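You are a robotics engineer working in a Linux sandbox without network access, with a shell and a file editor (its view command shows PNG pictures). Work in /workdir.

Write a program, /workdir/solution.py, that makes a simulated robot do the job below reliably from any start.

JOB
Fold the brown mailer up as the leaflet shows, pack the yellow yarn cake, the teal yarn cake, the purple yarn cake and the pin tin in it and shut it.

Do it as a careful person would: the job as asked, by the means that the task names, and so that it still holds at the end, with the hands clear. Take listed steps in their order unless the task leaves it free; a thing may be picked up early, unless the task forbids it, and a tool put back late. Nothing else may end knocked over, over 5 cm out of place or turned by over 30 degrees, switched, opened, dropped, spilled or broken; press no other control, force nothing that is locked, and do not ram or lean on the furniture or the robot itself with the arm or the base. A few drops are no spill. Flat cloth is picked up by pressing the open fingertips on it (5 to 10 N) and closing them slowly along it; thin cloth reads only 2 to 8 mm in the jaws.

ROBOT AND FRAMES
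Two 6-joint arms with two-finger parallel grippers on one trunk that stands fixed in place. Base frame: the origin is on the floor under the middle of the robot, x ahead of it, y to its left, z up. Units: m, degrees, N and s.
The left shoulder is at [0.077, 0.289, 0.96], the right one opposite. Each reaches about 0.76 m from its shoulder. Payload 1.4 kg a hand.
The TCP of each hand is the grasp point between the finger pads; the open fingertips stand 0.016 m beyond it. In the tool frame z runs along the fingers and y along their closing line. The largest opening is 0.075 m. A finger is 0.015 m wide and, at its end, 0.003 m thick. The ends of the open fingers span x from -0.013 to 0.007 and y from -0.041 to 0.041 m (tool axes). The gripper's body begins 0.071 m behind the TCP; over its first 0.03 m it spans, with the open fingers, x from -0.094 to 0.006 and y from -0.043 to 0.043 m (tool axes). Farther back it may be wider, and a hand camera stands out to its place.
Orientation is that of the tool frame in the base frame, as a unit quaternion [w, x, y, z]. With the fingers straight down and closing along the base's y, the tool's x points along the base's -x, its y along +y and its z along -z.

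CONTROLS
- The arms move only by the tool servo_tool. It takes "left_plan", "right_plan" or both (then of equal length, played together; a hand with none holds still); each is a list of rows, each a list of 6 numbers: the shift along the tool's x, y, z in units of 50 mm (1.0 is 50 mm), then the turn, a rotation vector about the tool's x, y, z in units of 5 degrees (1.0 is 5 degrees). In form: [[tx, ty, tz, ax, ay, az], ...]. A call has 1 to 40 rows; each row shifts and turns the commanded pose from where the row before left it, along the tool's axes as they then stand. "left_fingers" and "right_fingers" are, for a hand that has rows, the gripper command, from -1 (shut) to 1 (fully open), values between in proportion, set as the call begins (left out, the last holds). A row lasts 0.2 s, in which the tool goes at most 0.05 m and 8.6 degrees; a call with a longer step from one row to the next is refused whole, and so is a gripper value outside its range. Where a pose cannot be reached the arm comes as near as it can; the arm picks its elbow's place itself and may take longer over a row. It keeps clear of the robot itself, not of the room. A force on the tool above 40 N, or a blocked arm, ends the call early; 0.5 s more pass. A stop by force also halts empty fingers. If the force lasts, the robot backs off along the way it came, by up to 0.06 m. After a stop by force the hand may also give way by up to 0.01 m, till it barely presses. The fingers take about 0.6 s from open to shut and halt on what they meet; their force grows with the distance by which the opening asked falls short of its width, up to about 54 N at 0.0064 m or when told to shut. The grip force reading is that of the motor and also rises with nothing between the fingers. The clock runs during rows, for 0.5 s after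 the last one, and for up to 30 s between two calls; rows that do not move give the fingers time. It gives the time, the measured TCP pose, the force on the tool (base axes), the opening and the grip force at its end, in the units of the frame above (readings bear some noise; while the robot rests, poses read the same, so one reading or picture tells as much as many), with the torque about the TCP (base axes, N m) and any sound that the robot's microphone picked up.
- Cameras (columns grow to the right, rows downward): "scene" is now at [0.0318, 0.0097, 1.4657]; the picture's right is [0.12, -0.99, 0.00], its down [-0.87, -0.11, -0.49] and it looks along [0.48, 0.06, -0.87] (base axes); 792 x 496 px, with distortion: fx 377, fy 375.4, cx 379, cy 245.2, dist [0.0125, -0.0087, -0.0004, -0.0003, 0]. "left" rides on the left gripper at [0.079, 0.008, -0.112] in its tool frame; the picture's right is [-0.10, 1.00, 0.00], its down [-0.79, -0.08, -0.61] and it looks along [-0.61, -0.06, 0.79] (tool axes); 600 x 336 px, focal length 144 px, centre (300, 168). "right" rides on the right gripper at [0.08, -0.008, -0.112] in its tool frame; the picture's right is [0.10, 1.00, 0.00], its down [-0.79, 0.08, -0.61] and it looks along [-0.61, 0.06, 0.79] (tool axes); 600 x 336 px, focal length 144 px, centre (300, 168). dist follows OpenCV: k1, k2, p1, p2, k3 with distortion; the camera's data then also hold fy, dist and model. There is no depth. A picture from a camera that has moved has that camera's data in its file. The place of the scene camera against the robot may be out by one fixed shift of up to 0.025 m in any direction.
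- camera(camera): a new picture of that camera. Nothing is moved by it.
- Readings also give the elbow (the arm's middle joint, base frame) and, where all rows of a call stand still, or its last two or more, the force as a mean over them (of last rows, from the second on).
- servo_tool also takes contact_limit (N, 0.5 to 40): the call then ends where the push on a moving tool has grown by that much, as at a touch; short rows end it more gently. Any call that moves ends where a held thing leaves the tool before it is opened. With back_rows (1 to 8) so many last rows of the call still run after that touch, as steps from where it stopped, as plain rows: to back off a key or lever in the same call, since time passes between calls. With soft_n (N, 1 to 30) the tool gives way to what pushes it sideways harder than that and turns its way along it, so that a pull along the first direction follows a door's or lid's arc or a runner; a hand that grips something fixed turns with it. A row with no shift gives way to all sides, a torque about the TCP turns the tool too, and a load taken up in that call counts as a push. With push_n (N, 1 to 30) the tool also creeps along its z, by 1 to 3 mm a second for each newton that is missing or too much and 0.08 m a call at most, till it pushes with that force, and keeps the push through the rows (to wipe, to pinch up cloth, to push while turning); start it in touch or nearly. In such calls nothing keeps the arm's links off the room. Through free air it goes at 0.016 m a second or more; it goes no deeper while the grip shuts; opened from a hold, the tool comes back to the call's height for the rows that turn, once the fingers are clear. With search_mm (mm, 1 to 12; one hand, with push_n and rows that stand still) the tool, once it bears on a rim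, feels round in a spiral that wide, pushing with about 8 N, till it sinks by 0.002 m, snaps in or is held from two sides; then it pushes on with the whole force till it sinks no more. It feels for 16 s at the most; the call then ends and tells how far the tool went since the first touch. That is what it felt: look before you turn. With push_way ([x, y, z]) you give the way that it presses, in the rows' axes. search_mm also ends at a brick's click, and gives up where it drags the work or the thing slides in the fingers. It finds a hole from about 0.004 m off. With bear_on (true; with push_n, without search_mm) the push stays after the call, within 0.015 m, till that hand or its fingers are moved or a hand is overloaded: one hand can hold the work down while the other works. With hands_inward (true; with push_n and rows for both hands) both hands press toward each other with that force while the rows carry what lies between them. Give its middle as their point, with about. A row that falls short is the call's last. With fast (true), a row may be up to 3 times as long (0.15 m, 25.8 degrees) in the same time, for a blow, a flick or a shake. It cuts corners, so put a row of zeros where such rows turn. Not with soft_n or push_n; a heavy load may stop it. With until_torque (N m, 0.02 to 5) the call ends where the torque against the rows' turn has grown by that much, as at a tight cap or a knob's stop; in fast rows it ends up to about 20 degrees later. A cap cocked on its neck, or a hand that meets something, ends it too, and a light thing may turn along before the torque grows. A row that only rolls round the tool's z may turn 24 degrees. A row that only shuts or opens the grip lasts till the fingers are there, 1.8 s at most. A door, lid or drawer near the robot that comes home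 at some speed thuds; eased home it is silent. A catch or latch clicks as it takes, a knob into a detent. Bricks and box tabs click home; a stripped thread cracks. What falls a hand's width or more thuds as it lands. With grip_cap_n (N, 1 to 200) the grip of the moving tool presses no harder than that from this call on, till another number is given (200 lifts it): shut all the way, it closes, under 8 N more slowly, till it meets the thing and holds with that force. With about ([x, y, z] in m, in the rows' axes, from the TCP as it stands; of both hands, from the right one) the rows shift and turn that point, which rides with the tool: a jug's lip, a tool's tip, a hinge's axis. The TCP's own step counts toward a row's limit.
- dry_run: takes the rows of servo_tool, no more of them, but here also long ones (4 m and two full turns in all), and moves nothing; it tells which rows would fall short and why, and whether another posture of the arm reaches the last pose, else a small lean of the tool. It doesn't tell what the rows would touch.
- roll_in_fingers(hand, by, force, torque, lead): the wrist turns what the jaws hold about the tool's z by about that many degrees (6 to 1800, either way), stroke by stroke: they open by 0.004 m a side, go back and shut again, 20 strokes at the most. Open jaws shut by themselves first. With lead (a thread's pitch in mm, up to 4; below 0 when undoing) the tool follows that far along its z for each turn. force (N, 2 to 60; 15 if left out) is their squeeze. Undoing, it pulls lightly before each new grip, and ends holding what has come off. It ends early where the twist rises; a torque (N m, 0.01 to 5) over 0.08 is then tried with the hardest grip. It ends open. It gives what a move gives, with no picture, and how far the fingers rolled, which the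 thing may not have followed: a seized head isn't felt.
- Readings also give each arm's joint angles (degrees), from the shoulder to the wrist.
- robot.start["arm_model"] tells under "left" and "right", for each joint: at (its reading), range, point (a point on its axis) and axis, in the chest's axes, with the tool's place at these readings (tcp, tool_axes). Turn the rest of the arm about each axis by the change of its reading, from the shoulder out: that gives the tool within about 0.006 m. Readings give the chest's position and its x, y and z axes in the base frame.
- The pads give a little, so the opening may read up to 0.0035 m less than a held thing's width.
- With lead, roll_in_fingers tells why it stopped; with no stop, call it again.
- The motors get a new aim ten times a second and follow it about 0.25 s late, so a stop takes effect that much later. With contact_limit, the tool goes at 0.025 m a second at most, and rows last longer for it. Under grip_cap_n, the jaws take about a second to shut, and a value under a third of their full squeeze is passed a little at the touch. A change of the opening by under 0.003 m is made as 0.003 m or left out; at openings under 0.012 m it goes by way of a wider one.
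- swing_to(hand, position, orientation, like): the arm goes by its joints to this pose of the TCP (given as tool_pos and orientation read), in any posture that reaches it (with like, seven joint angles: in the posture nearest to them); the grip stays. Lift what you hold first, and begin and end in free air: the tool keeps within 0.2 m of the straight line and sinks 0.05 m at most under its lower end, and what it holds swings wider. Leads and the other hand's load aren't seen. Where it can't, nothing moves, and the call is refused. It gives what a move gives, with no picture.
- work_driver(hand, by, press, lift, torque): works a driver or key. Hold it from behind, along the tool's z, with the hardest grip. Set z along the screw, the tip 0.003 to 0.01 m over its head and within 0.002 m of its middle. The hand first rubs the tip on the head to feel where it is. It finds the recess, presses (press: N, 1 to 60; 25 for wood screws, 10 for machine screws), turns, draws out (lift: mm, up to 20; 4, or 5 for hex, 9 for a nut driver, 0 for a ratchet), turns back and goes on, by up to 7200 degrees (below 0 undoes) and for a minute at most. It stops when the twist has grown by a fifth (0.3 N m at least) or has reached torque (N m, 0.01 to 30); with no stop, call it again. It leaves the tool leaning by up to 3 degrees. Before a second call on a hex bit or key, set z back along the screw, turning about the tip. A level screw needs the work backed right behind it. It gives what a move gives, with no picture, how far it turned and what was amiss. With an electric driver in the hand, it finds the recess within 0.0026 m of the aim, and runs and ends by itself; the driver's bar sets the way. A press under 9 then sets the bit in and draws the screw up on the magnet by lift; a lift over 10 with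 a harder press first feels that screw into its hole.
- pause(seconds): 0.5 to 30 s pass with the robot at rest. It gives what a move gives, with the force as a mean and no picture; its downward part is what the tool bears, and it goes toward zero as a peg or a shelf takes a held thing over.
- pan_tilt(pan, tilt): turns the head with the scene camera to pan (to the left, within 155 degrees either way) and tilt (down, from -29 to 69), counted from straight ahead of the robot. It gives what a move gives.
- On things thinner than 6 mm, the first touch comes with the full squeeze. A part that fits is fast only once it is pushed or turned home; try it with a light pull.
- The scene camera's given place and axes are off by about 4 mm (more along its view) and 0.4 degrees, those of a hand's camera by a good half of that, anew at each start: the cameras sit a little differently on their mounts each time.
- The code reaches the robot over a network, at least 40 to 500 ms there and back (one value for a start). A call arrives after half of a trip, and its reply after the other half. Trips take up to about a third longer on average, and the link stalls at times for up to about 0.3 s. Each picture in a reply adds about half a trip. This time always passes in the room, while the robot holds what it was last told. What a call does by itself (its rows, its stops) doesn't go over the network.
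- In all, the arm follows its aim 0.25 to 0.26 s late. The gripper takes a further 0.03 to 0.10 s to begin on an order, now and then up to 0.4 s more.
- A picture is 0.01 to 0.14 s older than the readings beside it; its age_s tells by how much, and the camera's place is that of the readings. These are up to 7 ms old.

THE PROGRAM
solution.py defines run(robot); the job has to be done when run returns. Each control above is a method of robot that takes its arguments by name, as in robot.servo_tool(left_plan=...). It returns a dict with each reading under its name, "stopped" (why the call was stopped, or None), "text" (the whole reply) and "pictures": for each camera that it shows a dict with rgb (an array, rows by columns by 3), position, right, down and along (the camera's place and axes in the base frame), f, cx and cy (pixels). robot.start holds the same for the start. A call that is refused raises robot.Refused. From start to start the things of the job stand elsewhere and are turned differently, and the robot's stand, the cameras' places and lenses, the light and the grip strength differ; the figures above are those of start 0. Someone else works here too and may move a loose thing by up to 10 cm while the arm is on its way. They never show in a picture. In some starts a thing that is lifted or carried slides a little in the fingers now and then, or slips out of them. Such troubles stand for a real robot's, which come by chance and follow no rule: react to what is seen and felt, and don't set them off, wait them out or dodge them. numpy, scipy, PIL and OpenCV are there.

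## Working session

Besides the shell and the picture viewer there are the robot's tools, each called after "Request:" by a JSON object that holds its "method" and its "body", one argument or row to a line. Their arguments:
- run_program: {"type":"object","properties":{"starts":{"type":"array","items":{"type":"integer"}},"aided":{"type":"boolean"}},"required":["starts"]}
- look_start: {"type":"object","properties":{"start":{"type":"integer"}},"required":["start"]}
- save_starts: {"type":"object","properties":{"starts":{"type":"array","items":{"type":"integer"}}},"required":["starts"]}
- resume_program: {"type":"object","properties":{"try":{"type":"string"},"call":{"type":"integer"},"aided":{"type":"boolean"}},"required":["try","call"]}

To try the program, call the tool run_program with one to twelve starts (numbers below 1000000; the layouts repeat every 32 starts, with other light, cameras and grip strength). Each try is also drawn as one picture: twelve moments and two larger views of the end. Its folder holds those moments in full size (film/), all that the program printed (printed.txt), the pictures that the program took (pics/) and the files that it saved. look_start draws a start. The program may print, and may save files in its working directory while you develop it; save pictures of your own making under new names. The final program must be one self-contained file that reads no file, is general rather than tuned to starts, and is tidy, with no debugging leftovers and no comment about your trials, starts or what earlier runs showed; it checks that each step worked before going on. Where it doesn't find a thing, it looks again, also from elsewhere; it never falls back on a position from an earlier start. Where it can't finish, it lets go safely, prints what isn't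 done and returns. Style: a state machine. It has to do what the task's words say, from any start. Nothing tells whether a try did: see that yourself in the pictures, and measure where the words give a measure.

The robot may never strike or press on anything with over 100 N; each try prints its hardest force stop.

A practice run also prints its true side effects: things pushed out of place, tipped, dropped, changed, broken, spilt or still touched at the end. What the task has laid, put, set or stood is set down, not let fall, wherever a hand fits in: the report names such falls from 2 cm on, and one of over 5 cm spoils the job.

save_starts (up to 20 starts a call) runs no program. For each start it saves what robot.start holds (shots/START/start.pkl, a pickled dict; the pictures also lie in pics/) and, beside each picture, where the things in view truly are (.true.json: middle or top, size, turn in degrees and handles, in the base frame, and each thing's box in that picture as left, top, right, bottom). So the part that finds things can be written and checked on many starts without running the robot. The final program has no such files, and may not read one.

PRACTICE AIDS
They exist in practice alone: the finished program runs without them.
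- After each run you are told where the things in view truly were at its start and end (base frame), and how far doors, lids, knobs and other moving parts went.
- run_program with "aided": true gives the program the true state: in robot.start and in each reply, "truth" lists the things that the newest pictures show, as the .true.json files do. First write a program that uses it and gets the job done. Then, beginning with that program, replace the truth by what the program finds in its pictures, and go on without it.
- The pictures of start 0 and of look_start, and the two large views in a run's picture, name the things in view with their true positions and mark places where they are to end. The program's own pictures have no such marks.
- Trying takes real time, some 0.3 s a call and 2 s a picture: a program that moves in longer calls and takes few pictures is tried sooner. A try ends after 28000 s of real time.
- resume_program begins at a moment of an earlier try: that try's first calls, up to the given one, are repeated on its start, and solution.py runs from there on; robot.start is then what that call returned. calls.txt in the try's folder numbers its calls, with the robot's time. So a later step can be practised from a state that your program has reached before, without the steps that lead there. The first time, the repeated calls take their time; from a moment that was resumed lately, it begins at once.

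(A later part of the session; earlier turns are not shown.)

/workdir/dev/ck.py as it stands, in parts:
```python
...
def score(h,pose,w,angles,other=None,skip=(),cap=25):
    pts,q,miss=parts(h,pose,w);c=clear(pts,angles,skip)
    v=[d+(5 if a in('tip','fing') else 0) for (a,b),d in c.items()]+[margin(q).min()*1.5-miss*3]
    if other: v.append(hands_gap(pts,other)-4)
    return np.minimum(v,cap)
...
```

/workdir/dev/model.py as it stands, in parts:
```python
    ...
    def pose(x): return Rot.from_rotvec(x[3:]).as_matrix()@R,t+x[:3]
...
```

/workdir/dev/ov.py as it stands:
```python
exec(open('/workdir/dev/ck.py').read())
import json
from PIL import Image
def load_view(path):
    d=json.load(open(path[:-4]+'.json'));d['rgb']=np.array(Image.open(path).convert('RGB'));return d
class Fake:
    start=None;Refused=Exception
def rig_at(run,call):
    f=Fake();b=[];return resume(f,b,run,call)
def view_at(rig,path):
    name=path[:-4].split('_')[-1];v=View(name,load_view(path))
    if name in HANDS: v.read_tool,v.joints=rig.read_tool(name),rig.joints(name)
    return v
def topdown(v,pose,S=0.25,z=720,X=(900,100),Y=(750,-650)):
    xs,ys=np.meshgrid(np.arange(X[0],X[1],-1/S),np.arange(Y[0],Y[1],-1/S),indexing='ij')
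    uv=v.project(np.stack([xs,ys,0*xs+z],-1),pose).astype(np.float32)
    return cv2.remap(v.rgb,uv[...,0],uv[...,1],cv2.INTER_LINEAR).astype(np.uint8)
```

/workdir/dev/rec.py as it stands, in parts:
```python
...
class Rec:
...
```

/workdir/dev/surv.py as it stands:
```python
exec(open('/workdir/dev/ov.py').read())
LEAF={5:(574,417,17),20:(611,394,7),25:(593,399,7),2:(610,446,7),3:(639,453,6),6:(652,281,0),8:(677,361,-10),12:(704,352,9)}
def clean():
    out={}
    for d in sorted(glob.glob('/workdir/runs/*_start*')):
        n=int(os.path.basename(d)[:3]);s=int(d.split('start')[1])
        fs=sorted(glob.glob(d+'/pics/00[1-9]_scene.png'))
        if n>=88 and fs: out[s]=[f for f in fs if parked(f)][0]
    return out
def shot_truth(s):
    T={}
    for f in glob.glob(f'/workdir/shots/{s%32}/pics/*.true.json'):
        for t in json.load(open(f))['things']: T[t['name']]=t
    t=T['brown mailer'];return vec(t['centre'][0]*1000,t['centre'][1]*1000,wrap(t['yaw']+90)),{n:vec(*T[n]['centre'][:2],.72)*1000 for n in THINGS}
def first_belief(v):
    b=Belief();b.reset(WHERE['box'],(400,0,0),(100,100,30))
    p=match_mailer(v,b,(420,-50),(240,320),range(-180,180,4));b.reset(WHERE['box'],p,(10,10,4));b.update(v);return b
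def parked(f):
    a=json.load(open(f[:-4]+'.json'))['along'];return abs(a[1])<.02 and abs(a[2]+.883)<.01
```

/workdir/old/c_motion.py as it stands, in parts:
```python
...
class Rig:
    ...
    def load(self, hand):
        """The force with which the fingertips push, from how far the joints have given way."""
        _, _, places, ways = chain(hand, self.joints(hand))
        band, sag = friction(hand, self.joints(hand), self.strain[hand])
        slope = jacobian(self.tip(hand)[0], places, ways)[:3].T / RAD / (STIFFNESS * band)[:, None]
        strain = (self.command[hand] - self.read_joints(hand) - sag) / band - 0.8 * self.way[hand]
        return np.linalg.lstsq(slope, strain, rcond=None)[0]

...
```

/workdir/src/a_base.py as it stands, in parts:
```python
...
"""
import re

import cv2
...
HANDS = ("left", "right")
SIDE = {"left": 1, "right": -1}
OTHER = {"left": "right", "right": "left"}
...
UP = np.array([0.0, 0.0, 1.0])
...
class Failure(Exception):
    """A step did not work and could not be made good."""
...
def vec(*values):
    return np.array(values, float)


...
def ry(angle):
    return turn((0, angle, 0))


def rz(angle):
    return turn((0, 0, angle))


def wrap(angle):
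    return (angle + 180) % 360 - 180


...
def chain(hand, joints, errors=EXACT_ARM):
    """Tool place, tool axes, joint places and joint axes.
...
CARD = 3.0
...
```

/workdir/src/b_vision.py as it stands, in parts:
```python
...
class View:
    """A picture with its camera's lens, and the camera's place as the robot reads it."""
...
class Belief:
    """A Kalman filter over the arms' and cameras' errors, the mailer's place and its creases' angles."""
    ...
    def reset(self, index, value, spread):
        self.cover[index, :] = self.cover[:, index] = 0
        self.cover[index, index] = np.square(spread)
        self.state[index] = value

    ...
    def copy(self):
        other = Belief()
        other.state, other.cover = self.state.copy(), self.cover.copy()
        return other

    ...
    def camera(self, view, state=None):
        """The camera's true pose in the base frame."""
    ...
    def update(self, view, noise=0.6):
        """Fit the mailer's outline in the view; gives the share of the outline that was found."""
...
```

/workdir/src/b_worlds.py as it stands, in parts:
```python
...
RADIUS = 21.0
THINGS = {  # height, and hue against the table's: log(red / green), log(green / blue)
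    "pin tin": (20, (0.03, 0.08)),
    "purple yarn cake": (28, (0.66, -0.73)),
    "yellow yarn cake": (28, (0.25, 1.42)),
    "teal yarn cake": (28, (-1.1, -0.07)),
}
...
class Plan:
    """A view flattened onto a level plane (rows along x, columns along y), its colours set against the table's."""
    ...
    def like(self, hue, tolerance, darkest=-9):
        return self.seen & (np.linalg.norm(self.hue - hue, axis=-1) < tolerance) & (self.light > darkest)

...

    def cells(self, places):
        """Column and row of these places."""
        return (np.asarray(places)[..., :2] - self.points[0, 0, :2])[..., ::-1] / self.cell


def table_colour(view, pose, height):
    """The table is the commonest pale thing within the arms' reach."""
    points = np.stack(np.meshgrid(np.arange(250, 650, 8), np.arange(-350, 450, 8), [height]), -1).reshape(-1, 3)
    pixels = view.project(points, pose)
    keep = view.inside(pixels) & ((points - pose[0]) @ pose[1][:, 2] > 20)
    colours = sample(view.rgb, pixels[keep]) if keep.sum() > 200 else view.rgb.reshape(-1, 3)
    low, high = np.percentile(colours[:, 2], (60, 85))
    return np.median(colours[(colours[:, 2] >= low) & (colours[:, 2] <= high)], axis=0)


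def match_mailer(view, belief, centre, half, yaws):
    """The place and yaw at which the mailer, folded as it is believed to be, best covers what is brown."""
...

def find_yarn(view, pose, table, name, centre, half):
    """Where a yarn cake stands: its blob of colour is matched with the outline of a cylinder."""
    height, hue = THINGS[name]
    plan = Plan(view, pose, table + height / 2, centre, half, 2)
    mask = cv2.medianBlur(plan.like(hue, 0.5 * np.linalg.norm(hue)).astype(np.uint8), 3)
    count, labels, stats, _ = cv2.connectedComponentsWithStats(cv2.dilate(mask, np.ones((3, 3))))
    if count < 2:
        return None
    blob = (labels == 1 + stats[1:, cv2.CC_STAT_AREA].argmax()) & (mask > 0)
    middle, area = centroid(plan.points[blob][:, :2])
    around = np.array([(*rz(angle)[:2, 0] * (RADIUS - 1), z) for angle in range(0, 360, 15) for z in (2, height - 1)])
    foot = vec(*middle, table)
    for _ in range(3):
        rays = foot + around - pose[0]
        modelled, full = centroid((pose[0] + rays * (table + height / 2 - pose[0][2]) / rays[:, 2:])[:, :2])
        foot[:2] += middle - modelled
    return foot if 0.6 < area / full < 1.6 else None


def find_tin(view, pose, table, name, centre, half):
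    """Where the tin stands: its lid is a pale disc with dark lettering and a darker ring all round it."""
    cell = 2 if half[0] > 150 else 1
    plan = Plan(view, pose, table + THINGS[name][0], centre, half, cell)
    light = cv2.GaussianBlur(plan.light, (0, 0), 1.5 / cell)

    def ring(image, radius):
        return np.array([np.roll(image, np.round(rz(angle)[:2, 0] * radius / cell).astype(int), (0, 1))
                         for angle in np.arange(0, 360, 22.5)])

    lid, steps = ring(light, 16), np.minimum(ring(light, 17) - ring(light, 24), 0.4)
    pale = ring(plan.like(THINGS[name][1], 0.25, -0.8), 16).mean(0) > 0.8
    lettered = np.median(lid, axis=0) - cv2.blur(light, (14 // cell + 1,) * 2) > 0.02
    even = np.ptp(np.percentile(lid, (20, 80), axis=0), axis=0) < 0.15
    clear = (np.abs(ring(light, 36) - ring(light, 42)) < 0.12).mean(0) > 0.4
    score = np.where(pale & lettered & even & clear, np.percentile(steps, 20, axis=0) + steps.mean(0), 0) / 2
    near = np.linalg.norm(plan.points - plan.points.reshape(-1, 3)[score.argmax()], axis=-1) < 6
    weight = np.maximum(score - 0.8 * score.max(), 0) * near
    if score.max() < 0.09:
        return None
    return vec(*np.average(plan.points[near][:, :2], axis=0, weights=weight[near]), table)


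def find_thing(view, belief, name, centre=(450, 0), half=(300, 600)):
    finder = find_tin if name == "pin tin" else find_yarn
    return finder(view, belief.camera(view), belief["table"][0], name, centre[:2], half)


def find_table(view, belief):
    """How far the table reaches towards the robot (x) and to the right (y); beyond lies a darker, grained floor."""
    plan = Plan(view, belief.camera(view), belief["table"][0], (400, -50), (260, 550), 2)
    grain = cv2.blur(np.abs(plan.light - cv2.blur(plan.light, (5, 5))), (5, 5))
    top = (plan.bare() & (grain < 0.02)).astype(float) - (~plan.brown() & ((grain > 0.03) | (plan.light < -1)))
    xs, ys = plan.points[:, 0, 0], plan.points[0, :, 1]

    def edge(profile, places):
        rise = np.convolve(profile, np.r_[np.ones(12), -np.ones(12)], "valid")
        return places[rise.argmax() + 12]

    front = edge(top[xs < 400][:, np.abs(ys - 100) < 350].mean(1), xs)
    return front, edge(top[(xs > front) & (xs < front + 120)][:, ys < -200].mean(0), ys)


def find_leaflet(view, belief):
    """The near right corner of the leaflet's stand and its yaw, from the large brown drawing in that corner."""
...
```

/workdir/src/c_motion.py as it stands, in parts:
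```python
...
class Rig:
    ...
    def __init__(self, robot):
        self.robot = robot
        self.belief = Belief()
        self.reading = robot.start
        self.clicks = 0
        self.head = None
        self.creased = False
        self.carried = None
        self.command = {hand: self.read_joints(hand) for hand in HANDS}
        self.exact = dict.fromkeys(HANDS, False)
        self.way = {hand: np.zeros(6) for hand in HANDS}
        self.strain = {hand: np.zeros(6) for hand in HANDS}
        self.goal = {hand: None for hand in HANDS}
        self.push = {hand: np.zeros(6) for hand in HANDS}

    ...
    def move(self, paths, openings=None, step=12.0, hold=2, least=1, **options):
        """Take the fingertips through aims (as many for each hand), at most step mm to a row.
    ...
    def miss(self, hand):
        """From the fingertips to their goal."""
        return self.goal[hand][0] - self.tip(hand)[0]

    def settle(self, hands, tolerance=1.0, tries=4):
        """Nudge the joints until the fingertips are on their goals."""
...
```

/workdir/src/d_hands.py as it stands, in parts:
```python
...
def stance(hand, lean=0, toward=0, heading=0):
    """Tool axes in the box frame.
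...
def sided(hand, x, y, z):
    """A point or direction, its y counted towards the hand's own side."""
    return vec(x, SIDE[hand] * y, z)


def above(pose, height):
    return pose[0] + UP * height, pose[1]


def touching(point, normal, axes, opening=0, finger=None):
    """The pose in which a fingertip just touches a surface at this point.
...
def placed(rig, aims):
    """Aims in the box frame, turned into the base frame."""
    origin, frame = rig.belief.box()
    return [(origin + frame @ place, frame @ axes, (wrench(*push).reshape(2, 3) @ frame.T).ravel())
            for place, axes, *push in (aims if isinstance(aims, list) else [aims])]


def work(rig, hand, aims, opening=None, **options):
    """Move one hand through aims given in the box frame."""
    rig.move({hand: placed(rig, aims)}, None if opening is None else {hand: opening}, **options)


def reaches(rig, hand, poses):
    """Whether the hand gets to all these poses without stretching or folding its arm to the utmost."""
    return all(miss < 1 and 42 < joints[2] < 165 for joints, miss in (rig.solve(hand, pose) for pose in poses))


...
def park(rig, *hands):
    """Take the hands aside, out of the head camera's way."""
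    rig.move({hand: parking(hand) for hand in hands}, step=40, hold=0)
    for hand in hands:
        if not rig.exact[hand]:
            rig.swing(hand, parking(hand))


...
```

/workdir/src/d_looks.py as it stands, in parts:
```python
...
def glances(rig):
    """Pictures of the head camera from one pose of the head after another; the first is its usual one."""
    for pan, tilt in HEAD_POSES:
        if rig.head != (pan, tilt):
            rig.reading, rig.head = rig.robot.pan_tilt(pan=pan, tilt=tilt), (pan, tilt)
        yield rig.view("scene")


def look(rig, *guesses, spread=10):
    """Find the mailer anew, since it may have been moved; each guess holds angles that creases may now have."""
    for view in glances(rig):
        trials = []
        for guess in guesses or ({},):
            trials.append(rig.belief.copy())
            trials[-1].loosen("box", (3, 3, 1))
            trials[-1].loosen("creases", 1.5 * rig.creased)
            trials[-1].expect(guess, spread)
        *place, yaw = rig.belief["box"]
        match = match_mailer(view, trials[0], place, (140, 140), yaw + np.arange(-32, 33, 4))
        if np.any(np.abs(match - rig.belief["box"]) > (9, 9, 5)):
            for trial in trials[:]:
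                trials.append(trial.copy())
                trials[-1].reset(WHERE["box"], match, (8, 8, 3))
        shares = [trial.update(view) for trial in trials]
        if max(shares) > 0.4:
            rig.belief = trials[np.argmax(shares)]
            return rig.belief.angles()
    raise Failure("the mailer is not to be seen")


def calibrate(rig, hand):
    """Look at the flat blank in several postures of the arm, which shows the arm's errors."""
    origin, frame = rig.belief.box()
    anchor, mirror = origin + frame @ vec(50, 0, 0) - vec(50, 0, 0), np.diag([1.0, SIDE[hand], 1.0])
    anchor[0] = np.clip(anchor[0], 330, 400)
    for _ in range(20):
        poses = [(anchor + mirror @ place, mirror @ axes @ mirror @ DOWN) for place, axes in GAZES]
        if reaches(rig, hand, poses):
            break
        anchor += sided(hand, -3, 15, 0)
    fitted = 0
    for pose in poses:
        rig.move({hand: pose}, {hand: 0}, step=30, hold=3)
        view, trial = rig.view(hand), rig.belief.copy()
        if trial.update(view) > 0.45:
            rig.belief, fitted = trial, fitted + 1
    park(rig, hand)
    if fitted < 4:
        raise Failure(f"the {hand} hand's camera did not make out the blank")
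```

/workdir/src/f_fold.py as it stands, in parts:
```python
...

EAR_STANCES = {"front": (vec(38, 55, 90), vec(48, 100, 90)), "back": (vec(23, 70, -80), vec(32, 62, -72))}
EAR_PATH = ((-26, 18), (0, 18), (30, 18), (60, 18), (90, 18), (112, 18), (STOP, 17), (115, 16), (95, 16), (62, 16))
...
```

```bash
cd /workdir; sed -i 's/(vec(23, 70, -80), vec(32, 62, -72))/(vec(22, 62, -83), vec(31, 60, -74))/' src/f_fold.py
python3 - <<'E'
s=open('src/b_worlds.py').read()
s=s.replace('''def find_yarn(view, pose, table, name, centre, half):
    """Where a yarn cake stands: its blob of colour is matched with the outline of a cylinder."""
    height, hue = THINGS[name]
    plan = Plan(view, pose, table + height / 2, centre, half, 2)
    mask = cv2.medianBlur(plan.like(hue, 0.5 * np.linalg.norm(hue)).astype(np.uint8), 3)''','''def find_yarn(view, pose, plan, allowed, height, hue):
    """Where a yarn cake stands: its blob of colour is matched with the outline of a cylinder."""
    mask = cv2.medianBlur((plan.like(hue, 0.5 * np.linalg.norm(hue)) & allowed).astype(np.uint8), 3)''')
s=s.replace('''    foot = vec(*middle, table)
''','''    level = plan.points[0, 0, 2]
    foot = vec(*middle, level - height)
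''').replace("rays * (table + height / 2 - pose[0][2])","rays * (level - pose[0][2])").replace("return foot if 0.6 <","return foot[:2] if 0.6 <")
s=s.replace('''def find_tin(view, pose, table, name, centre, half):''','def find_tin(plan, allowed, hue):').replace('''    cell = 2 if half[0] > 150 else 1
    plan = Plan(view, pose, table + THINGS[name][0], centre, half, cell)
    light = cv2.GaussianBlur(plan.light, (0, 0), 1.5 / cell)
''','''    light = cv2.GaussianBlur(plan.light, (0, 0), 1.5 / plan.cell)
''').replace("radius / cell)","radius / plan.cell)").replace("plan.like(THINGS[name][1], 0.25","plan.like(hue, 0.25").replace("(14 // cell + 1,)","(14 // plan.cell + 1,)").replace("np.where(pale & lettered","np.where(allowed & pale & lettered")
s=s.replace('''    if score.max() < 0.09:
        return None
    return vec(*np.average(plan.points[near][:, :2], axis=0, weights=weight[near]), table)
''','''    return np.average(plan.points[near][:, :2], axis=0, weights=weight[near]) if score.max() > 0.125 else None
''')
s=s.replace("def find_yarn(view, pose, plan,","def find_yarn(pose, plan,")
a=s.index('def find_thing');b=s.index('def find_table')
s=s[:a]+'''def find_thing(view, belief, site, name, centre=(450, 0), half=(300, 600)):
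    """The foot of a thing that stands on the table within this window, or None."""
    (height, hue), pose, table = THINGS[name], belief.camera(view), belief["table"][0]
    plan = Plan(view, pose, table + height, centre[:2], half, 2 if half[0] > 150 else 1)
    allowed = (site.inland(plan.points) > -15) & (site.off_leaflet(plan.points) > -5)
    place = find_tin(plan, allowed, hue) if name == "pin tin" else find_yarn(pose, plan, allowed, height, hue)
    return None if place is None else vec(*place, table)


'''+s[b:]
a=s.index('    def cells(self');b=s.index('def table_colour')
s=s[:a].rstrip()+'\n\n\n'+s[b:]
open('src/b_worlds.py','w').write(s)
E
cat > src/e_table.py <<'E'


# ---------------------------------------------------------------- the table and what stands on it

# Areas in the box frame (x from, x to, y from, y to): the mailer's own, and those that the hands need low down.
TRAY_AREA = [(-107, 107, -144, 144), (-54, 54, -212, 212)]
BLANK_AREA = TRAY_AREA + [(107, 205, -131, 131), (107, 258, -85, 85)]
BLANK_ROOM = BLANK_AREA + [(-10, 35, -228, 228), (107, 230, -283, 0), (-125, -107, -64, 37)]
TRAY_ROOM = TRAY_AREA + [(-68, 91, -315, 315), (-191, -107, -117, 0)]
HANDY = vec(390, -20, 0)   # the mailer's place (x, y, yaw) at which both hands reach all of it best
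PIVOT = vec(45, 0, 0)      # the point of the blank about which it turns in the least room
TRUNK = vec(155, 880)      # the robot's own body reaches so far forward and so high
HULL = vec(*[(x, y, z) for x in (-94, 7) for y in (-47, 47) for z in (-71, -111)],
           *[(102, y, z) for y in (-22, 22) for z in (-125, -153)],
           *[(x, y, -190) for x in (-86, -2) for y in (-42, 42)])  # corners of the hand, from the fingertips


def seen_from(places, points):
    """Points of the table in the box frame, for each of these places of the mailer."""
    places, points = np.reshape(places, (-1, 1, 3)), np.asarray(points)
    local = (points[..., 0] - places[..., 0] + 1j * (points[..., 1] - places[..., 1])) * np.exp(-1j * RAD * places[..., 2])
    return local.real, local.imag


def apart(points, places, areas):
    """How far each point is from the nearest of the areas, with the mailer at any of the places (below 0: inside)."""
    x, y = seen_from(places, points)
    beyond = np.array([(np.maximum(x0 - x, x - x1), np.maximum(y0 - y, y - y1)) for x0, x1, y0, y1 in areas])
    return (np.linalg.norm(np.maximum(beyond, 0), axis=1) + np.minimum(beyond.max(1), 0)).min((0, 1))


class Site:
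    """The table's edges, the leaflet that leans back on its stand, and where the things to be packed stand."""

    def __init__(self, table, edges, leaflet):
        self.table = table
        self.front, self.right = edges
        self.corner, self.axes = leaflet[0], rz(leaflet[1])
        self.things = {}
        self.packed = []

    def inland(self, points):
        return np.minimum(points[..., 0] - self.front, points[..., 1] - self.right)

    def off_leaflet(self, points):
        depth, width, height = np.moveaxis((points - self.corner) @ self.axes, -1, 0)
        return np.maximum((0.7 * height - depth) / 1.22, -width)

    def stand(self):
        """Points along the two sides of the leaflet's stand that face the work."""
        steps = np.arange(0, 300, 20)[:, None]
        return self.corner + np.r_[steps * self.axes[:, 1], steps[:10] * self.axes[:, 0]]

    def others(self, name=None):
        return np.array([foot for other, foot in self.things.items() if other != name] + [vec(0, 0, 0)])

    def headroom(self, pose):
        """How far the hand keeps from the leaflet and the robot's body."""
        hull = pose[0] + HULL @ pose[1].T
        return min(self.off_leaflet(np.r_[hull, [pose[0]]]).min(), (hull[:, ::2] - TRUNK).max(1).min() - 20)

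    def work_place(self, flat):
        """The handiest place for the mailer at which it, and the left hand behind it, keep off the leaflet."""
        xs, ys = (range(350, 401, 5), range(-130, -19, 5)) if flat else (range(380, 401, 2), [HANDY[1]])
        areas = BLANK_AREA if flat else TRAY_AREA + [(0, 80, 0, 300)]

        def cost(place):
            crowding = max(0, 12 - apart(self.stand(), place, areas).min()) + max(0, self.front + 66 - place[0])
            return np.abs(place - HANDY) @ (1, 0.7, 0) + 20 * crowding

        return min((vec(x, y, 0) for x in xs for y in ys), key=cost)

    def route(self, start, goal, areas):
        """Places that lead the mailer round the leaflet to its goal: the way bends at one of them at most."""
        ends = [vec(*(rz(yaw) @ PIVOT)[:2] + (x, y), wrap(yaw)) for x, y, yaw in (start, goal)]
        corners = vec(*[(x, y, 0) for x0, x1, y0, y1 in areas for x in (x0, x1) for y in (y0, y1)]) - PIVOT

        def legs(via):
            ways = [np.linspace(a, b, 9) for a, b in ((ends[0], via), (via, ends[1]))]
            return [way - [rz(yaw) @ PIVOT for yaw in way[:, 2]] for way in ways]

        def cost(via):
            places = np.concatenate(legs(via))
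            nearest = min(x + (corners + PIVOT) @ rz(yaw)[0] @ np.eye(len(corners))[:, k]
                          for x, _, yaw in places[2:] for k in [np.argmin((corners + PIVOT) @ rz(yaw)[0])])
            return (sum(np.linalg.norm((via - end) * (1, 1, 2)) for end in ends)
                    + 40 * max(0, 12 - apart(self.stand(), places[1:], areas).min()) + 5 * max(0, TRUNK[0] + 15 - nearest)
                    + 60 * np.sum(apart(self.others(), places, areas) < RADIUS + 8))

        vias = [vec(x, y, yaw) for x in range(360, 481, 20) for y in range(-220, 61, 20)
                for yaw in np.linspace(ends[0][2], ends[1][2], 5)]
        via = min([ends[1]] + vias, key=cost)
        return legs(via)
E
cat > /tmp/l.py <<'E'
exec(open('/workdir/dev/surv.py').read())
L=pickle.load(open('/workdir/dev/layouts.pkl','rb'));B=pickle.load(open('/workdir/dev/beliefs.pkl','rb'))
for s in sorted(L):
    b0,T,lf,t,f=L[s];site=Site(720,t,lf);site.things=dict(T)
    er=''
    if f:
        v=View('scene',load_view(f));b=Belief();b.state,b.cover=B[s]
        er=[None if (p:=find_thing(v,b,site,n)) is None else round(np.linalg.norm(p[:2]-T[n][:2])) for n in THINGS]
    fp,tp=site.work_place(True),site.work_place(False);t0=time.time()
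    legs=site.route(b0,fp,BLANK_AREA);pl=np.concatenate(legs)
    gap=np.minimum(np.minimum(apart(site.others()[:4],pl,BLANK_AREA),apart(site.others()[:4],fp,BLANK_ROOM)),apart(site.others()[:4],tp,TRAY_ROOM))
    print(s,er,fp[:2],tp[:2],np.round(b0),np.round(legs[0][-1]),round(apart(site.stand(),pl,BLANK_AREA).min()),[n[:3] for n,g in zip(T,gap) if g<29],round(time.time()-t0,1))
E
python3 /tmp/l.py
```

```text
0 [2, 2, 1, 1] [390. -20.] [390. -20.] [440. -56.  -3.] [390. -20.   0.] 22 ['yel', 'tea'] 0.4
1 [1, 2, 1, 2] [390. -20.] [390. -20.] [ 445. -104.   -3.] [375. -39.  -1.] 12 ['pin', 'yel'] 0.4
2 [2, 1, 2, 2] [390. -20.] [390. -20.] [289. -13. -10.] [390. -20.   0.] 101 ['yel', 'tea'] 0.4
3 [3, 2, 3, 4] [390. -20.] [390. -20.] [320. 105.   4.] [390. -20.   0.] 31 ['pur', 'yel', 'tea'] 0.4
4 [2, 1, 2, 2] [390. -20.] [390. -20.] [390. -33. -18.] [390. -20.   0.] 14 ['pin', 'pur', 'yel'] 0.4
5 [2, 2, 1, 2] [390. -20.] [390. -20.] [305.   3.   7.] [390. -20.   0.] 47 ['pin', 'yel', 'tea'] 0.4
6 [4, 3, 2, 3] [390. -75.] [390. -20.] [ 436. -224.   95.] [ 399. -158.   24.] 14 ['pin', 'pur'] 0.3
7 [1, 1, 2, 0] [390. -20.] [390. -20.] [476. -74.   0.] [390. -20.   0.] 85 ['pur', 'yel', 'tea'] 0.3
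8 [2, 1, 2, 1] [390. -20.] [390. -20.] [ 488. -113.  116.] [401. -62.  29.] 21 ['pin', 'pur', 'yel', 'tea'] 0.4
9 [3, 1, 1, 2] [390. -20.] [390. -20.] [499.   0. 104.] [390. -20.   0.] 30 ['yel', 'tea'] 0.4
10 [3, 1, 1, 1] [390. -20.] [390. -20.] [461. -19. -16.] [390. -20.   0.] 25 ['pur', 'yel', 'tea'] 0.4
11 [1, 1, 1, 1] [375. -25.] [390. -20.] [385. -40. -49.] [356. -50. -12.] 12 ['pin', 'pur', 'tea'] 0.4
12  [390. -20.] [390. -20.] [384. -15.  12.] [390. -20.   0.] 24 ['pin', 'pur', 'yel', 'tea'] 0.4
13 [2, 0, 2, 2] [ 390. -105.] [390. -20.] [434. -90. -90.] [ 388. -168.  -45.] 16 ['pin', 'pur'] 0.4
14 [2, 2, 1, 1] [390. -20.] [390. -20.] [375.  47. -16.] [355.   0.   0.] 4 ['pin', 'tea'] 0.3
15 [2, 1, 1, 2] [390. -20.] [390. -20.] [414. -38.  13.] [390. -20.   0.] 31 ['pin', 'pur', 'yel', 'tea'] 0.4
16 [2, 2, 3, 3] [390. -20.] [390. -20.] [334.  -5.   3.] [390. -20.   0.] 25 ['pin', 'pur'] 0.3
17 [2, 2, 1, 1] [390. -20.] [390. -20.] [338. -87. -15.] [390. -20.   0.] 24 ['pin', 'pur'] 0.4
18 [2, 2, 1, 1] [390. -20.] [390. -20.] [301. -89. -10.] [390. -20.   0.] 30 ['pin', 'tea'] 0.4
19 [3, 2, 1, 1] [390. -20.] [390. -20.] [ 516. -100. -115.] [401. -38. -29.] 59 ['pur'] 0.3
20 [3, 2, 2, 3] [390. -20.] [390. -20.] [325.  73.  -1.] [315. -40.  -0.] 8 ['yel', 'tea'] 0.4
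21 [1, 1, 0, 2] [355. -20.] [390. -20.] [ 438. -264.   75.] [355. -20.   0.] 14 ['pin', 'pur'] 0.4
22 [2, 1, 1, 1] [390. -60.] [390. -20.] [ 409. -106.   19.] [ 355. -120.    0.] 5 ['pur', 'yel'] 0.4
23 [2, 1, 1, 0] [390. -55.] [390. -20.] [ 349. -102.   -6.] [390. -55.   0.] 13 ['pin', 'pur', 'tea'] 0.4
24 [2, 2, 1, 1] [390. -20.] [390. -20.] [396. -44.  25.] [356. -70.  12.] 7 ['pin', 'pur', 'tea'] 0.4
25 [1, 0, 1, 1] [390. -20.] [390. -20.] [364. -82. 135.] [ 423. -102.   68.] 19 ['pur', 'yel', 'tea'] 0.4
26 [0, 1, 1, 1] [390. -20.] [390. -20.] [439. -34.  -5.] [390. -20.   0.] 48 ['pin', 'pur', 'yel', 'tea'] 0.3
27 [2, 4, 2, 1] [390. -55.] [380. -20.] [ 338. -255.   86.] [ 441. -201.   64.] 13 ['pin', 'pur'] 0.4
28 [3, 1, 1, 1] [390. -20.] [390. -20.] [336.   4.  10.] [390. -20.   0.] 57 ['pur', 'yel', 'tea'] 0.4
29 [2, 2, 1, 1] [390. -25.] [390. -20.] [406. -74.   8.] [390. -25.   0.] 14 ['pin', 'pur', 'yel', 'tea'] 0.4
30 [3, 2, 2, 2] [390. -20.] [390. -20.] [464.  81. -65.] [390. -20.   0.] 15 ['yel', 'tea'] 0.4
31 [3, 3, 2, 1] [395. -20.] [392. -20.] [481. 110. -37.] [395. -20.   0.] 8 ['yel', 'tea'] 0.3
```

```bash
cd /workdir; python3 - <<'E'
s=open('src/e_table.py').read()
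a=s.index('    def route(self')
s=s[:a]+'''    def route(self, start, goal, areas):
        """One or two legs, each a row of places, that lead the mailer round the leaflet to its goal."""
        first, last = (vec(x, y, wrap(yaw)) + rz(yaw) @ PIVOT for x, y, yaw in (start, goal))
        trunk = vec(*[(TRUNK[0] + 15, y) for y in range(-450, 300, 30)])
        gap = min(11, apart(self.stand(), [start, goal], areas).min()) - 3

        def legs(*bends):
            ways = [np.linspace(a, b, 9) for a, b in zip((first, *bends), (*bends, last))]
            return [way - [rz(yaw) @ PIVOT for yaw in way[:, 2]] for way in ways]

        def cost(route):
            places = np.concatenate(route)
            return (np.linalg.norm(np.diff(places, axis=0) * (1, 1, 2), axis=1).sum() + 40 * len(route)
                    + 40 * max(0, gap - apart(self.stand(), places, areas).min())
                    + 3 * max(0, -apart(trunk, places[2:], areas).min())
                    + 60 * np.sum(apart(self.others(), places, areas) < RADIUS + 8))

        return min([legs()] + [legs(vec(x, y, yaw)) for x in range(360, 481, 20) for y in range(-220, 61, 20)
                               for yaw in np.linspace(first[2], last[2], 5)], key=cost)


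# ---------------------------------------------------------------- carrying things

LEAN = 25  # a thing is held with the hand leaning so far, as it has to lean over the tray's wall


def around(foot, name, axes, up=UP):
    """The pose in which the fingers' ends lie along the upper part of a round thing that stands at foot."""
    return foot + up * max(THINGS[name][0] - 9, 13) + axes[:, 2] * 8, axes


def best_grip(rig, hand, name, foot, lean=LEAN):
    """The grip on a thing at this place that keeps clear of its neighbours, the leaflet and the robot, or None."""
    def merit(toward):
        place, axes = grip = around(foot, name, stance(hand, lean, toward, toward))
        fingers = place + vec(*[(x, y, z) for x, z in ((0, 0), (-25, -22), (-45, -45)) for y in (-38, 38)]) @ axes.T
        offsets = fingers[:, None] - rig.site.others(name)
        neighbours = np.maximum(np.linalg.norm(offsets[..., :2], axis=-1) - RADIUS - 7, offsets[..., 2] - 30).min()
        return min(neighbours, rig.site.headroom(grip), rig.site.headroom(above(grip, 60)), 15) - 0.03 * abs(toward - 50)

    for toward in sorted(range(-60, 151, 15), key=merit, reverse=True):
        grip = around(foot, name, stance(hand, lean, toward, toward))
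        if merit(toward) > -2 and reaches(rig, hand, [grip, above(grip, 60)]):
            return grip
    return None


def nearer_hand(foot):
    return "left" if foot[1] > 0 else "right"


def free_spot(rig, hand, name, room, lean):
    """The nearest place out of the way at which this hand can set a thing down and pack it from later, or None."""
    site, source = rig.site, rig.site.things[name]
    spots = vec(*[(x, y, site.table) for x in range(240, 641, 10) for y in range(-480, 501, 10)])
    spots = spots[(site.inland(spots) > 30) & (site.off_leaflet(spots) > 45) & (room(spots) > RADIUS + 14)
                  & (np.linalg.norm(spots[:, None] - site.others(name), axis=-1).min(1) > 70)
                  & (SIDE[hand] * spots[:, 1] > 0)]
    order = np.argsort(np.linalg.norm(spots - source, axis=1) + np.abs(spots[:, 0] - 400) / 3 - 3 * np.minimum(room(spots), 55))
    for spot in spots[order[:60]]:
        if all(best_grip(rig, hand, name, spot, angle) for angle in {lean, LEAN}):
            return spot
    return None
'''
open('src/e_table.py','w').write(s)
E
cat > /tmp/l.py <<'E'
exec(open('/workdir/dev/rec.py').read())
L=pickle.load(open('/workdir/dev/layouts.pkl','rb'))
for s in sorted(L):
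    b0,T,lf,t,f=L[s];site=Site(720,t,lf);site.things=dict(T);rig=Rec();rig.site=site
    fp,tp=site.work_place(True),site.work_place(False);t0=time.time()
    legs=site.route(b0,fp,BLANK_AREA);pl=np.concatenate(legs)
    room=lambda P:np.min([apart(P,pl,BLANK_AREA),apart(P,fp,BLANK_ROOM),apart(P,tp,TRAY_ROOM)],axis=0)
    out=[]
    for n in T:
        h=nearer_hand(T[n]);lean=next((l for l in (25,35,45,15) if best_grip(rig,h,n,T[n],l)),None)
        if lean is None: out.append(f'{n[:3]} NOGRIP');continue
        if room(T[n][None])[0]<29 or lean!=25:
            sp=free_spot(rig,h,n,room,lean);out.append(f'{n[:3]}{np.round(T[n][:2]).astype(int)}'+(f'L{lean}' if lean!=25 else '')+f'>{None if sp is None else sp[:2].astype(int)}')
            if sp is not None: site.things[n]=sp
    print(s,np.round(legs[0][-1]) if len(legs)>1 else '',round(apart(site.stand(),pl,BLANK_AREA).min()),*out,round(time.time()-t0,1))
E
python3 /tmp/l.py
```

```text
Traceback (most recent call last):
  File "/tmp/l.py", line 10, in <module>
    h=nearer_hand(T[n]);lean=next((l for l in (25,35,45,15) if best_grip(rig,h,n,T[n],l)),None)
                             ~~~~^^^^^^^^^^^^^^^^^^^^^^^^^^^^^^^^^^^^^^^^^^^^^^^^^^^^^^^^^^^^^^
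  File "/tmp/l.py", line 10, in <genexpr>
    h=nearer_hand(T[n]);lean=next((l for l in (25,35,45,15) if best_grip(rig,h,n,T[n],l)),None)
                                                               ~~~~~~~~~^^^^^^^^^^^^^^^^
  File "/workdir/src/e_table.py", line 113, in best_grip
    for toward in sorted(range(-60, 151, 15), key=merit, reverse=True):
                  ~~~~~~^^^^^^^^^^^^^^^^^^^^^^^^^^^^^^^^^^^^^^^^^^^^^^
  File "/workdir/src/e_table.py", line 107, in merit
    place, axes = grip = around(foot, name, stance(hand, lean, toward, toward))
                         ~~~~~~^^^^^^^^^^^^^^^^^^^^^^^^^^^^^^^^^^^^^^^^^^^^^^^^
  File "/workdir/src/g_pack.py", line 10, in around
    return foot + up * max(height - 9, 13) + axes[:, 2] * 8, axes
                           ~~~~~~~^~~
TypeError: unsupported operand type(s) for -: 'str' and 'int'
```

```bash
cd /workdir; cat >> src/e_table.py <<'E'


def locate(rig, *names):
    """Find these things anywhere on the table: with the head camera, and failing that with the hands' cameras."""
    missing = set(names)
    for view in itertools.chain(glances(rig), overviews(rig)):
        for name in sorted(missing):
            foot = find_thing(view, rig.belief, rig.site, name)
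            if foot is not None:
                rig.site.things[name] = foot
                missing.remove(name)
        if not missing:
            return
    raise Failure(f"the {min(missing)} is not to be seen")


def take(rig, hand, name, lean=LEAN):
    """Hover over a thing, see with the hand's camera that it is still there, and grip it."""
    site = rig.site
    for _ in range(3):
        expected = site.things[name]
        grip = best_grip(rig, hand, name, expected, lean)
        if grip is None:
            raise Failure(f"the {hand} hand cannot get at the {name}")
        rig.move({hand: above(grip, 70)}, {hand: 70}, step=30, hold=3, grip_cap_n=200)
        del site.things[name]
        foot = find_thing(rig.view(hand), rig.belief, site, name, expected, (130, 130))
        if foot is None:
            break
        site.things[name] = foot
        if np.linalg.norm(foot - expected) < 12:
            grip = around(foot, name, grip[1])
            rig.move({hand: [above(grip, 40), grip]}, step=10)
            rig.settle([hand], 1.5, 2)
            rig.move({hand: grip}, {hand: 0}, hold=8, grip_cap_n=6)
            if not holds(rig, hand):
                break
            rig.carried = hand, name, grip
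            return grip
    raise Failure(f"the {name} was not where the hand went for it")


def holds(rig, hand):
    return 22 < rig.width(hand) < 52


def haul(rig, path, **options):
    """Move the hand that carries a thing, and make sure that it still has it."""
    hand, name, _ = rig.carried
    rig.move({hand: path}, **options)
    if not holds(rig, hand):
        raise Failure(f"the {name} slipped from the fingers")


def low_way(rig, goal):
    """Poses that take the carried thing to just above the goal, no higher than the things on the way call for."""
    _, name, grip = rig.carried
    line = np.linspace(grip[0], goal[0], 30)[:, None, :2]
    height = 10 if np.linalg.norm(line - rig.site.others(name)[:, :2], axis=-1).min() > 62 else 40
    return [above(grip, height), above(goal, height)]


def set_down(rig, pose, spare=18):
    """Lower the carried thing until it stands, open the fingers by so much and raise them."""
    hand = rig.carried[0]
    haul(rig, [above(pose, 2), (*pose, -0.8 * UP)], step=8, least=2)
    rig.carried = None
    rig.move({hand: pose}, {hand: rig.width(hand) + spare}, hold=3, grip_cap_n=200)
    rig.move({hand: above(pose, 60)}, step=15, hold=0)


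def put_aside(rig, name, room):
    """Carry a thing out of the way; where its own side of the table has no room, pass it to the other hand."""
    site, hand = rig.site, nearer_hand(rig.site.things[name])
    for hand in (hand, OTHER[hand]):
        lean = next((lean for lean in (LEAN, 35, 45, 15) if best_grip(rig, hand, name, site.things[name], lean)), None)
        if lean is not None:
            break
    else:
        raise Failure(f"neither hand can get at the {name}")
    spot = free_spot(rig, hand, name, room, lean)
    if spot is None:
        spot = passing_spot(rig, hand, name, lean)
    goal = best_grip(rig, hand, name, spot, lean)
    take(rig, hand, name, lean)
    haul(rig, low_way(rig, goal), step=20)
    set_down(rig, goal)
    site.things[name] = spot
    park(rig, hand)


def passing_spot(rig, hand, name, lean):
    """A place just over the table's middle, on the flat blank if need be, that both hands reach."""
    site = rig.site
    for x in (400, 340, 460):
        spot = sided(hand, x, -20, site.table)
        spot[2] += CARD * (apart([spot], rig.belief["box"], BLANK_AREA)[0] < RADIUS / 2)
        if (not rig.creased and np.linalg.norm(site.others(name) - spot, axis=1).min() > 70
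                and best_grip(rig, hand, name, spot, lean) and best_grip(rig, OTHER[hand], name, spot)):
            return spot
    raise Failure(f"there is no room to put the {name} aside")


# ---------------------------------------------------------------- sliding the mailer

BLANK_GRIPS = [(x, s * y) for x, y in ((0, 180), (0, 125), (80, 115), (-80, 115), (165, 100), (0, 55), (160, 45), (235, 50))
               for s in (1, -1)]


def pressing(rig, hand, grip, places, stances):
    """Poses in which the shut fingers ride on this point of the mailer through these places, or None."""
    points = [vec(x, y, rig.site.table + CARD) + rz(yaw) @ vec(*grip, 0) for x, y, yaw in places]
    for axes in stances if rig.site.inland(np.array(points)).min() > 10 else ():
        poses = [touching(point, UP, axes) for point in points]
        if min(map(rig.site.headroom, poses)) > 0 and reaches(rig, hand, [above(poses[0], 50), poses[-1], above(poses[-1], 50)]):
            return poses
    return None


def sliding_paths(rig, places):
    """For each hand a path on the mailer: far apart on the flat blank, on the floor once its walls are bent."""
    options = {}
    for hand in HANDS:
        if rig.creased:
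            grips, stances = [(-5, SIDE[hand] * 60)], [rz(places[0][2]) @ stance(hand, 30, 90, 90)]
        else:
            grips, stances = BLANK_GRIPS, [stance(hand, 15, 90), stance(hand, 25, 45), stance(hand, 35, 45)]
        options[hand] = [path for grip in grips if (path := pressing(rig, hand, grip, places, stances))]

    def merit(pair):
        left, right = (np.array([pose[0] for pose in path]) for path in pair)
        awkward = sum(np.abs(path[:, 0] - 400).max() for path in (left, right)) + np.abs(left + right)[:, 1].max()
        return min(np.linalg.norm(left[0] - right[0]), 260) - awkward / 4 - 20 * max(0, 140 - (left - right)[:, 1].min())

    pairs = list(itertools.product(options["left"], options["right"]))
    if not pairs or not rig.creased and merit(max(pairs, key=merit)) < 0:
        return None
    return dict(zip(HANDS, max(pairs, key=merit)))


def slide(rig, leg):
    """Press both hands on the mailer and take it along this leg, as far as they can follow it in one stroke."""
    for count in (9, 7, 5, 3):
        places = leg[:count:2]
        if (count == 3 or abs(places[-1][2] - places[0][2]) < 50) and (paths := sliding_paths(rig, places)):
            break
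    else:
        raise Failure("the hands cannot get at the mailer to slide it")
    press, drag = -7 * UP, dict.fromkeys(HANDS, 4.0)
    rig.move({hand: above(paths[hand][0], 50) for hand in HANDS}, dict.fromkeys(HANDS, 0), step=30, grip_cap_n=200)
    rig.move({hand: [above(paths[hand][0], 1), (*paths[hand][0], press)] for hand in HANDS}, step=10, least=3, hold=0)
    for i in range(1, len(places)):
        ways = {hand: paths[hand][i][0] - paths[hand][i - 1][0] for hand in HANDS}
        ways = {hand: way / max(np.linalg.norm(way), 1) for hand, way in ways.items()}
        rig.move({hand: (*paths[hand][i], press + drag[hand] * ways[hand]) for hand in HANDS}, step=10, least=2, hold=0)
        for hand in HANDS:
            drag[hand] = np.clip(drag[hand] + rig.miss(hand) @ ways[hand] / 5, 1, 12)
    rig.move({hand: [rig.tip(hand), above(rig.tip(hand), 70)] for hand in HANDS}, step=20, least=2, hold=0)
    park(rig, *HANDS)
    rig.belief.reset(WHERE["box"], places[-1], (6, 6, 2))


def arrange(rig, flat):
    """Get the mailer to its work place, with the things out of its way and out of the hands' way."""
    site = rig.site
    areas, tray_place = BLANK_AREA if flat else TRAY_AREA, site.work_place(False)
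    goal = site.work_place(True) if flat else tray_place
    tolerance = (12, 16, 4) if rig.creased else (6, 6, 2.5)
    for _ in range(16):
        look(rig)
        for name in site.things:
            foot = find_thing(rig.seen, rig.belief, site, name, site.things[name], (130, 130))
            site.things[name] = site.things[name] if foot is None else foot
        locate(rig, *set(THINGS) - set(site.things) - set(site.packed))
        place = rig.belief["box"] * (1, 1, 0) + (0, 0, wrap(rig.belief["box"][2]))
        legs = site.route(place, goal, areas) if np.any(np.abs(place - goal) > tolerance) else []
        if len(legs) > 1 and np.all(np.abs(legs[0][-1] - place) < (12, 12, 4)):
            del legs[0]

        def room(points):
            return np.min([apart(points, np.concatenate([[place], *legs]), areas), apart(points, tray_place, TRAY_ROOM),
                           apart(points, goal, BLANK_ROOM if flat else TRAY_ROOM)], axis=0)

        blocking = [name for name, foot in site.things.items() if room([foot])[0] < RADIUS + 5]
        if blocking:
            put_aside(rig, min(blocking, key=lambda name: room([site.things[name]])[0]), room)
        elif legs:
            slide(rig, legs[0])
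        else:
            return
    raise Failure("the mailer does not get to its work place")
E
python3 - <<'E'
s=open('/workdir/src/e_table.py').read()
s=s.replace('''    missing = set(names)
    for view in itertools.chain(glances(rig), overviews(rig)):''','''    missing = set(names)
    for view in itertools.chain(glances(rig), overviews(rig)) if missing else ():''').replace('''        if not missing:
            return
    raise Failure(f"the {min(missing)} is not to be seen")''','''        if not missing:
            break
    if missing:
        raise Failure(f"the {min(missing)} is not to be seen")''')
open('/workdir/src/e_table.py','w').write(s)
s=open('/workdir/src/a_base.py').read().replace("import re\n","import itertools\nimport re\n");open('/workdir/src/a_base.py','w').write(s)
s=open('/workdir/src/c_motion.py').read().replace("        self.head = None\n","        self.site = None\n        self.head = None\n        self.seen = None\n");open('/workdir/src/c_motion.py','w').write(s)
s=open('/workdir/src/d_looks.py').read()
s=s.replace('''def look(rig''','''def overviews(rig):
    """Pictures of the hands' cameras from above their own halves of the table."""
    for x, hand in itertools.product((330, 430), HANDS):
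        rig.move({hand: (sided(hand, x, 270, 900), stance(hand, 15))}, step=30, hold=3)
        view = rig.view(hand)
        park(rig, hand)
        yield view


def look(rig''').replace("            rig.belief = trials[np.argmax(shares)]\n","            rig.belief, rig.seen = trials[np.argmax(shares)], view\n")
s=s.replace('''        if reaches(rig, hand, poses):
            break
        anchor += sided(hand, -3, 15, 0)''','''        if min(rig.site.off_leaflet(place + HULL @ axes.T).min() for place, axes in poses) < 25:
            anchor[0] -= 12
        elif reaches(rig, hand, poses):
            break
        else:
            anchor += sided(hand, -3, 15, 0)''')
s=s.replace('''def calibrate(rig''','''def survey(rig):
    """Find the flat blank wherever it lies, the table's edges and the leaflet."""
    park(rig, *HANDS)
    for view in glances(rig):
        belief = rig.belief.copy()
        belief.reset(WHERE["box"], HANDY, (100, 100, 30))
        belief.reset(WHERE["box"], match_mailer(view, belief, (420, -50), (240, 320), range(-180, 180, 4)), (20, 20, 4))
        if belief.update(view) > 0.4 and (leaflet := find_leaflet(view, belief)):
            rig.belief, rig.site = belief, Site(belief["table"][0], find_table(view, belief), leaflet)
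            return
    raise Failure("the blank and the leaflet are not to be seen")


def calibrate(rig''')
open('/workdir/src/d_looks.py','w').write(s)
E
cat > src/g_pack.py <<'E'


# ---------------------------------------------------------------- packing

SLOTS = [(20, 57), (-3, 19), (20, -19), (-3, -57)]  # a zigzag that leaves room for the wings and the tuck flap


def slot_pose(hand, name, slot):
    """The hand keeps away from the lid by tipping what goes to the back of the tray."""
    tip = ry(-18 if slot[0] > 0 else -10)
    return around(vec(*slot, CARD + RADIUS * abs(tip[2, 0])), name, tip @ stance(hand, LEAN, 90, 90), tip[:, 2])


def pack(rig):
    """Put the thing that stands farthest to the left into the next free place of the tray."""
    site, slot = rig.site, SLOTS[len(rig.site.packed)]
    locate(rig, *set(THINGS) - set(site.packed))
    name = max(site.things, key=lambda name: site.things[name][1])
    hand = nearer_hand(site.things[name])
    if not best_grip(rig, hand, name, site.things[name]):
        put_aside(rig, name, lambda points: apart(points, rig.belief["box"], TRAY_ROOM))
    take(rig, hand, name)
    goal = slot_pose(hand, name, slot)
    short = goal[0] - vec(0, 5 * bool(site.packed), 0), goal[1]
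    entry = around(sided(hand, -25, 175, 0), name, stance(hand, LEAN, 90, 90))
    entry, risen, over, low, goal = (aim[:2] for aim in placed(rig, [
        entry, (entry[0] + UP * 72, goal[1]), above(short, 64), above(short, 3), goal]))
    haul(rig, low_way(rig, entry) + [risen, over], step=20)
    rig.settle([hand], 1.5, 2)
    haul(rig, low, step=8, hold=0)
    set_down(rig, goal, 7)
    rig.move({hand: (rig.goal[hand][0] + sided(hand, -30, 40, 40), goal[1])}, step=20, hold=0)
    park(rig, hand)
    del site.things[name]
    site.packed.append(name)
E
cat > /tmp/l2.py <<'E'
exec(open('/tmp/l.py').read().replace("    print(s,","""    rig.belief.reset(WHERE['box'],b0,0);st=[]
    for leg in legs:
        while True:
            for count in (9,7,5,3):
                places=leg[:count:2]
                if (count==3 or abs(places[-1][2]-places[0][2])<50) and (paths:=sliding_paths(rig,places)): break
            else: st.append('STUCK');break
            st.append(f"{count}:{np.linalg.norm(paths['left'][0][0]-paths['right'][0][0]):.0f}")
            if count==9: break
            leg=np.linspace(places[-1],leg[-1],9)
    print(s,st,"""))
E
python3 /tmp/l2.py
```

```text
0 ['9:305']  22 yel[ 592 -327]>[ 580 -360] tea[ 400 -329]>None 0.6
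1 ['9:305', '9:305'] [395. -39.  -1.] 8 pin[321 168]>[390 350] yel[ 574 -278]>[ 540 -360] 0.9
2 ['9:306']  101 yel[ 304 -301]>[ 270 -300] tea[ 386 -252]>None 0.6
3 ['9:306']  31 pur[461 314]>[450 350] yel[ 391 -165]>[ 270 -220] tea[ 517 -174]>None 0.7
4 ['9:305']  14 pin[526 126]>[550 190] pur[341 209]>[390 350] yel[ 432 -349]>[ 430 -390] 0.7
5 ['9:253']  47 pin[317 266]>[270 270] yel[ 519 -190]>[ 270 -270] tea[ 401 -260]>[ 240 -200] 0.7
6 ['5:257', '9:253', '9:305'] [ 395. -100.    0.] 9 pin[458 139]>[400 350] pur[324 180]>[270 180] 1.2
7 ['9:305']  85 pur[399 268]>[400 350] yel[ 349 -329]>[ 530 -360] tea[ 609 -269]>[ 610 -360] 0.7
8 ['3:257', '5:279', '9:280']  9 pin[333 200]>[390 350] pur[487 233]>[470 350] yel[ 644 -238]L35>[ 600 -360] tea[ 496 -331]>[ 520 -360] 1.4
9 ['3:250', '5:280', '9:280']  30 yel[ 557 -168]>None tea[ 421 -301]>None 1.2
10 ['9:305']  25 pur[386 265]>[400 350] yel[ 307 -309]>[ 530 -360] tea[ 485 -289]>[ 610 -360] 0.7
11 ['9:280', '9:306'] [359. -41. -24.] 8 pin[259 143]>[260 180] pur[355 219]>[400 350] tea[ 467 -294]>[ 470 -390] 0.9
12 ['9:305']  24 pin[492 182]>[540 210] pur[410 251]>[400 350] yel[ 503 -303]>[ 530 -360] tea[ 309 -266]>[ 610 -360] 0.6
13 ['9:279', '9:280'] [ 388. -148.  -45.] 10 pin[346 186]>[270 190] pur[412 133]>[400 350] 0.9
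14 ['9:305']  4 pin[353 299]>[370 350] tea[ 423 -187]>[ 270 -260] 0.6
15 ['9:305']  31 pin[367 306]>[380 350] pur[406 213]>[460 350] yel[ 305 -268]>[ 530 -360] tea[ 646 -208]L35>[ 610 -360] 0.7
16 ['9:360']  25 pin[357 263]>[390 350] pur[434 190]>[460 360] 0.6
17 ['9:306']  24 pin[321 263]>[270 260] pur[487 200]>[430 350] 0.6
18 ['9:306']  30 pin[362 226]>[400 350] tea[ 440 -342]>[ 530 -360] 0.6
19 ['5:250', '9:253', '9:305'] [401. -38. -29.] 59 pur[427 121]>[540 260] 1.3
20 ['9:306', '9:360'] [335.  21.  -1.] 6 yel[ 495 -130]>[ 270 -250] tea[ 397 -205]>None 0.9
21 ['5:257', '9:253']  14 pin[330  92]>[400 350] pur[356  23]>[530 160] 0.9
22 ['9:276']  2 pur[468 158]>[490 350] yel[ 573 -306]>[ 540 -400] 0.5
23 ['9:305']  13 pin[305 233]>[270 230] pur[408 158]>[400 350] tea[ 543 -334]>[ 520 -390] 0.6
24 ['9:305', '9:305'] [376. -50.  12.] 5 pin[442 184]>[540 220] pur[487 314]>[470 350] yel[ 659 -209]L35>[ 610 -360] tea[ 431 -323]>[ 410 -390] 1.0
25 ['3:245', '3:322', '5:279', '9:253']  21 pur[380 212]>[400 350] yel[ 229 -279]>None tea[ 301 -307]>None 1.3
26 ['9:305']  48 pin[337 188]>[390 350] pur[468 294]>[470 350] yel[ 329 -340]>[ 560 -360] tea[ 489 -335]>[ 630 -350] 0.7
27 ['5:235', '9:253']  14 pin[351  64]>[260 180] pur[364 316]>[380 350] 0.7
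28 ['9:360']  57 pur[429 291]>[410 350] yel[ 567 -225]>[ 530 -360] tea[ 337 -273]>[ 270 -270] 0.6
29 ['9:305']  14 pin[495 182]>[520 230] pur[368 289]>[390 350] yel[ 314 -342]>[ 330 -390] tea[ 434 -341]>[ 420 -390] 0.6
30 ['7:279', '9:360']  15 yel[ 362 -243]>None tea[ 362 -164]>None 1.0
31 ['9:305']  8 yel[ 507 -214]>None tea[ 425 -159]>None 0.6
```

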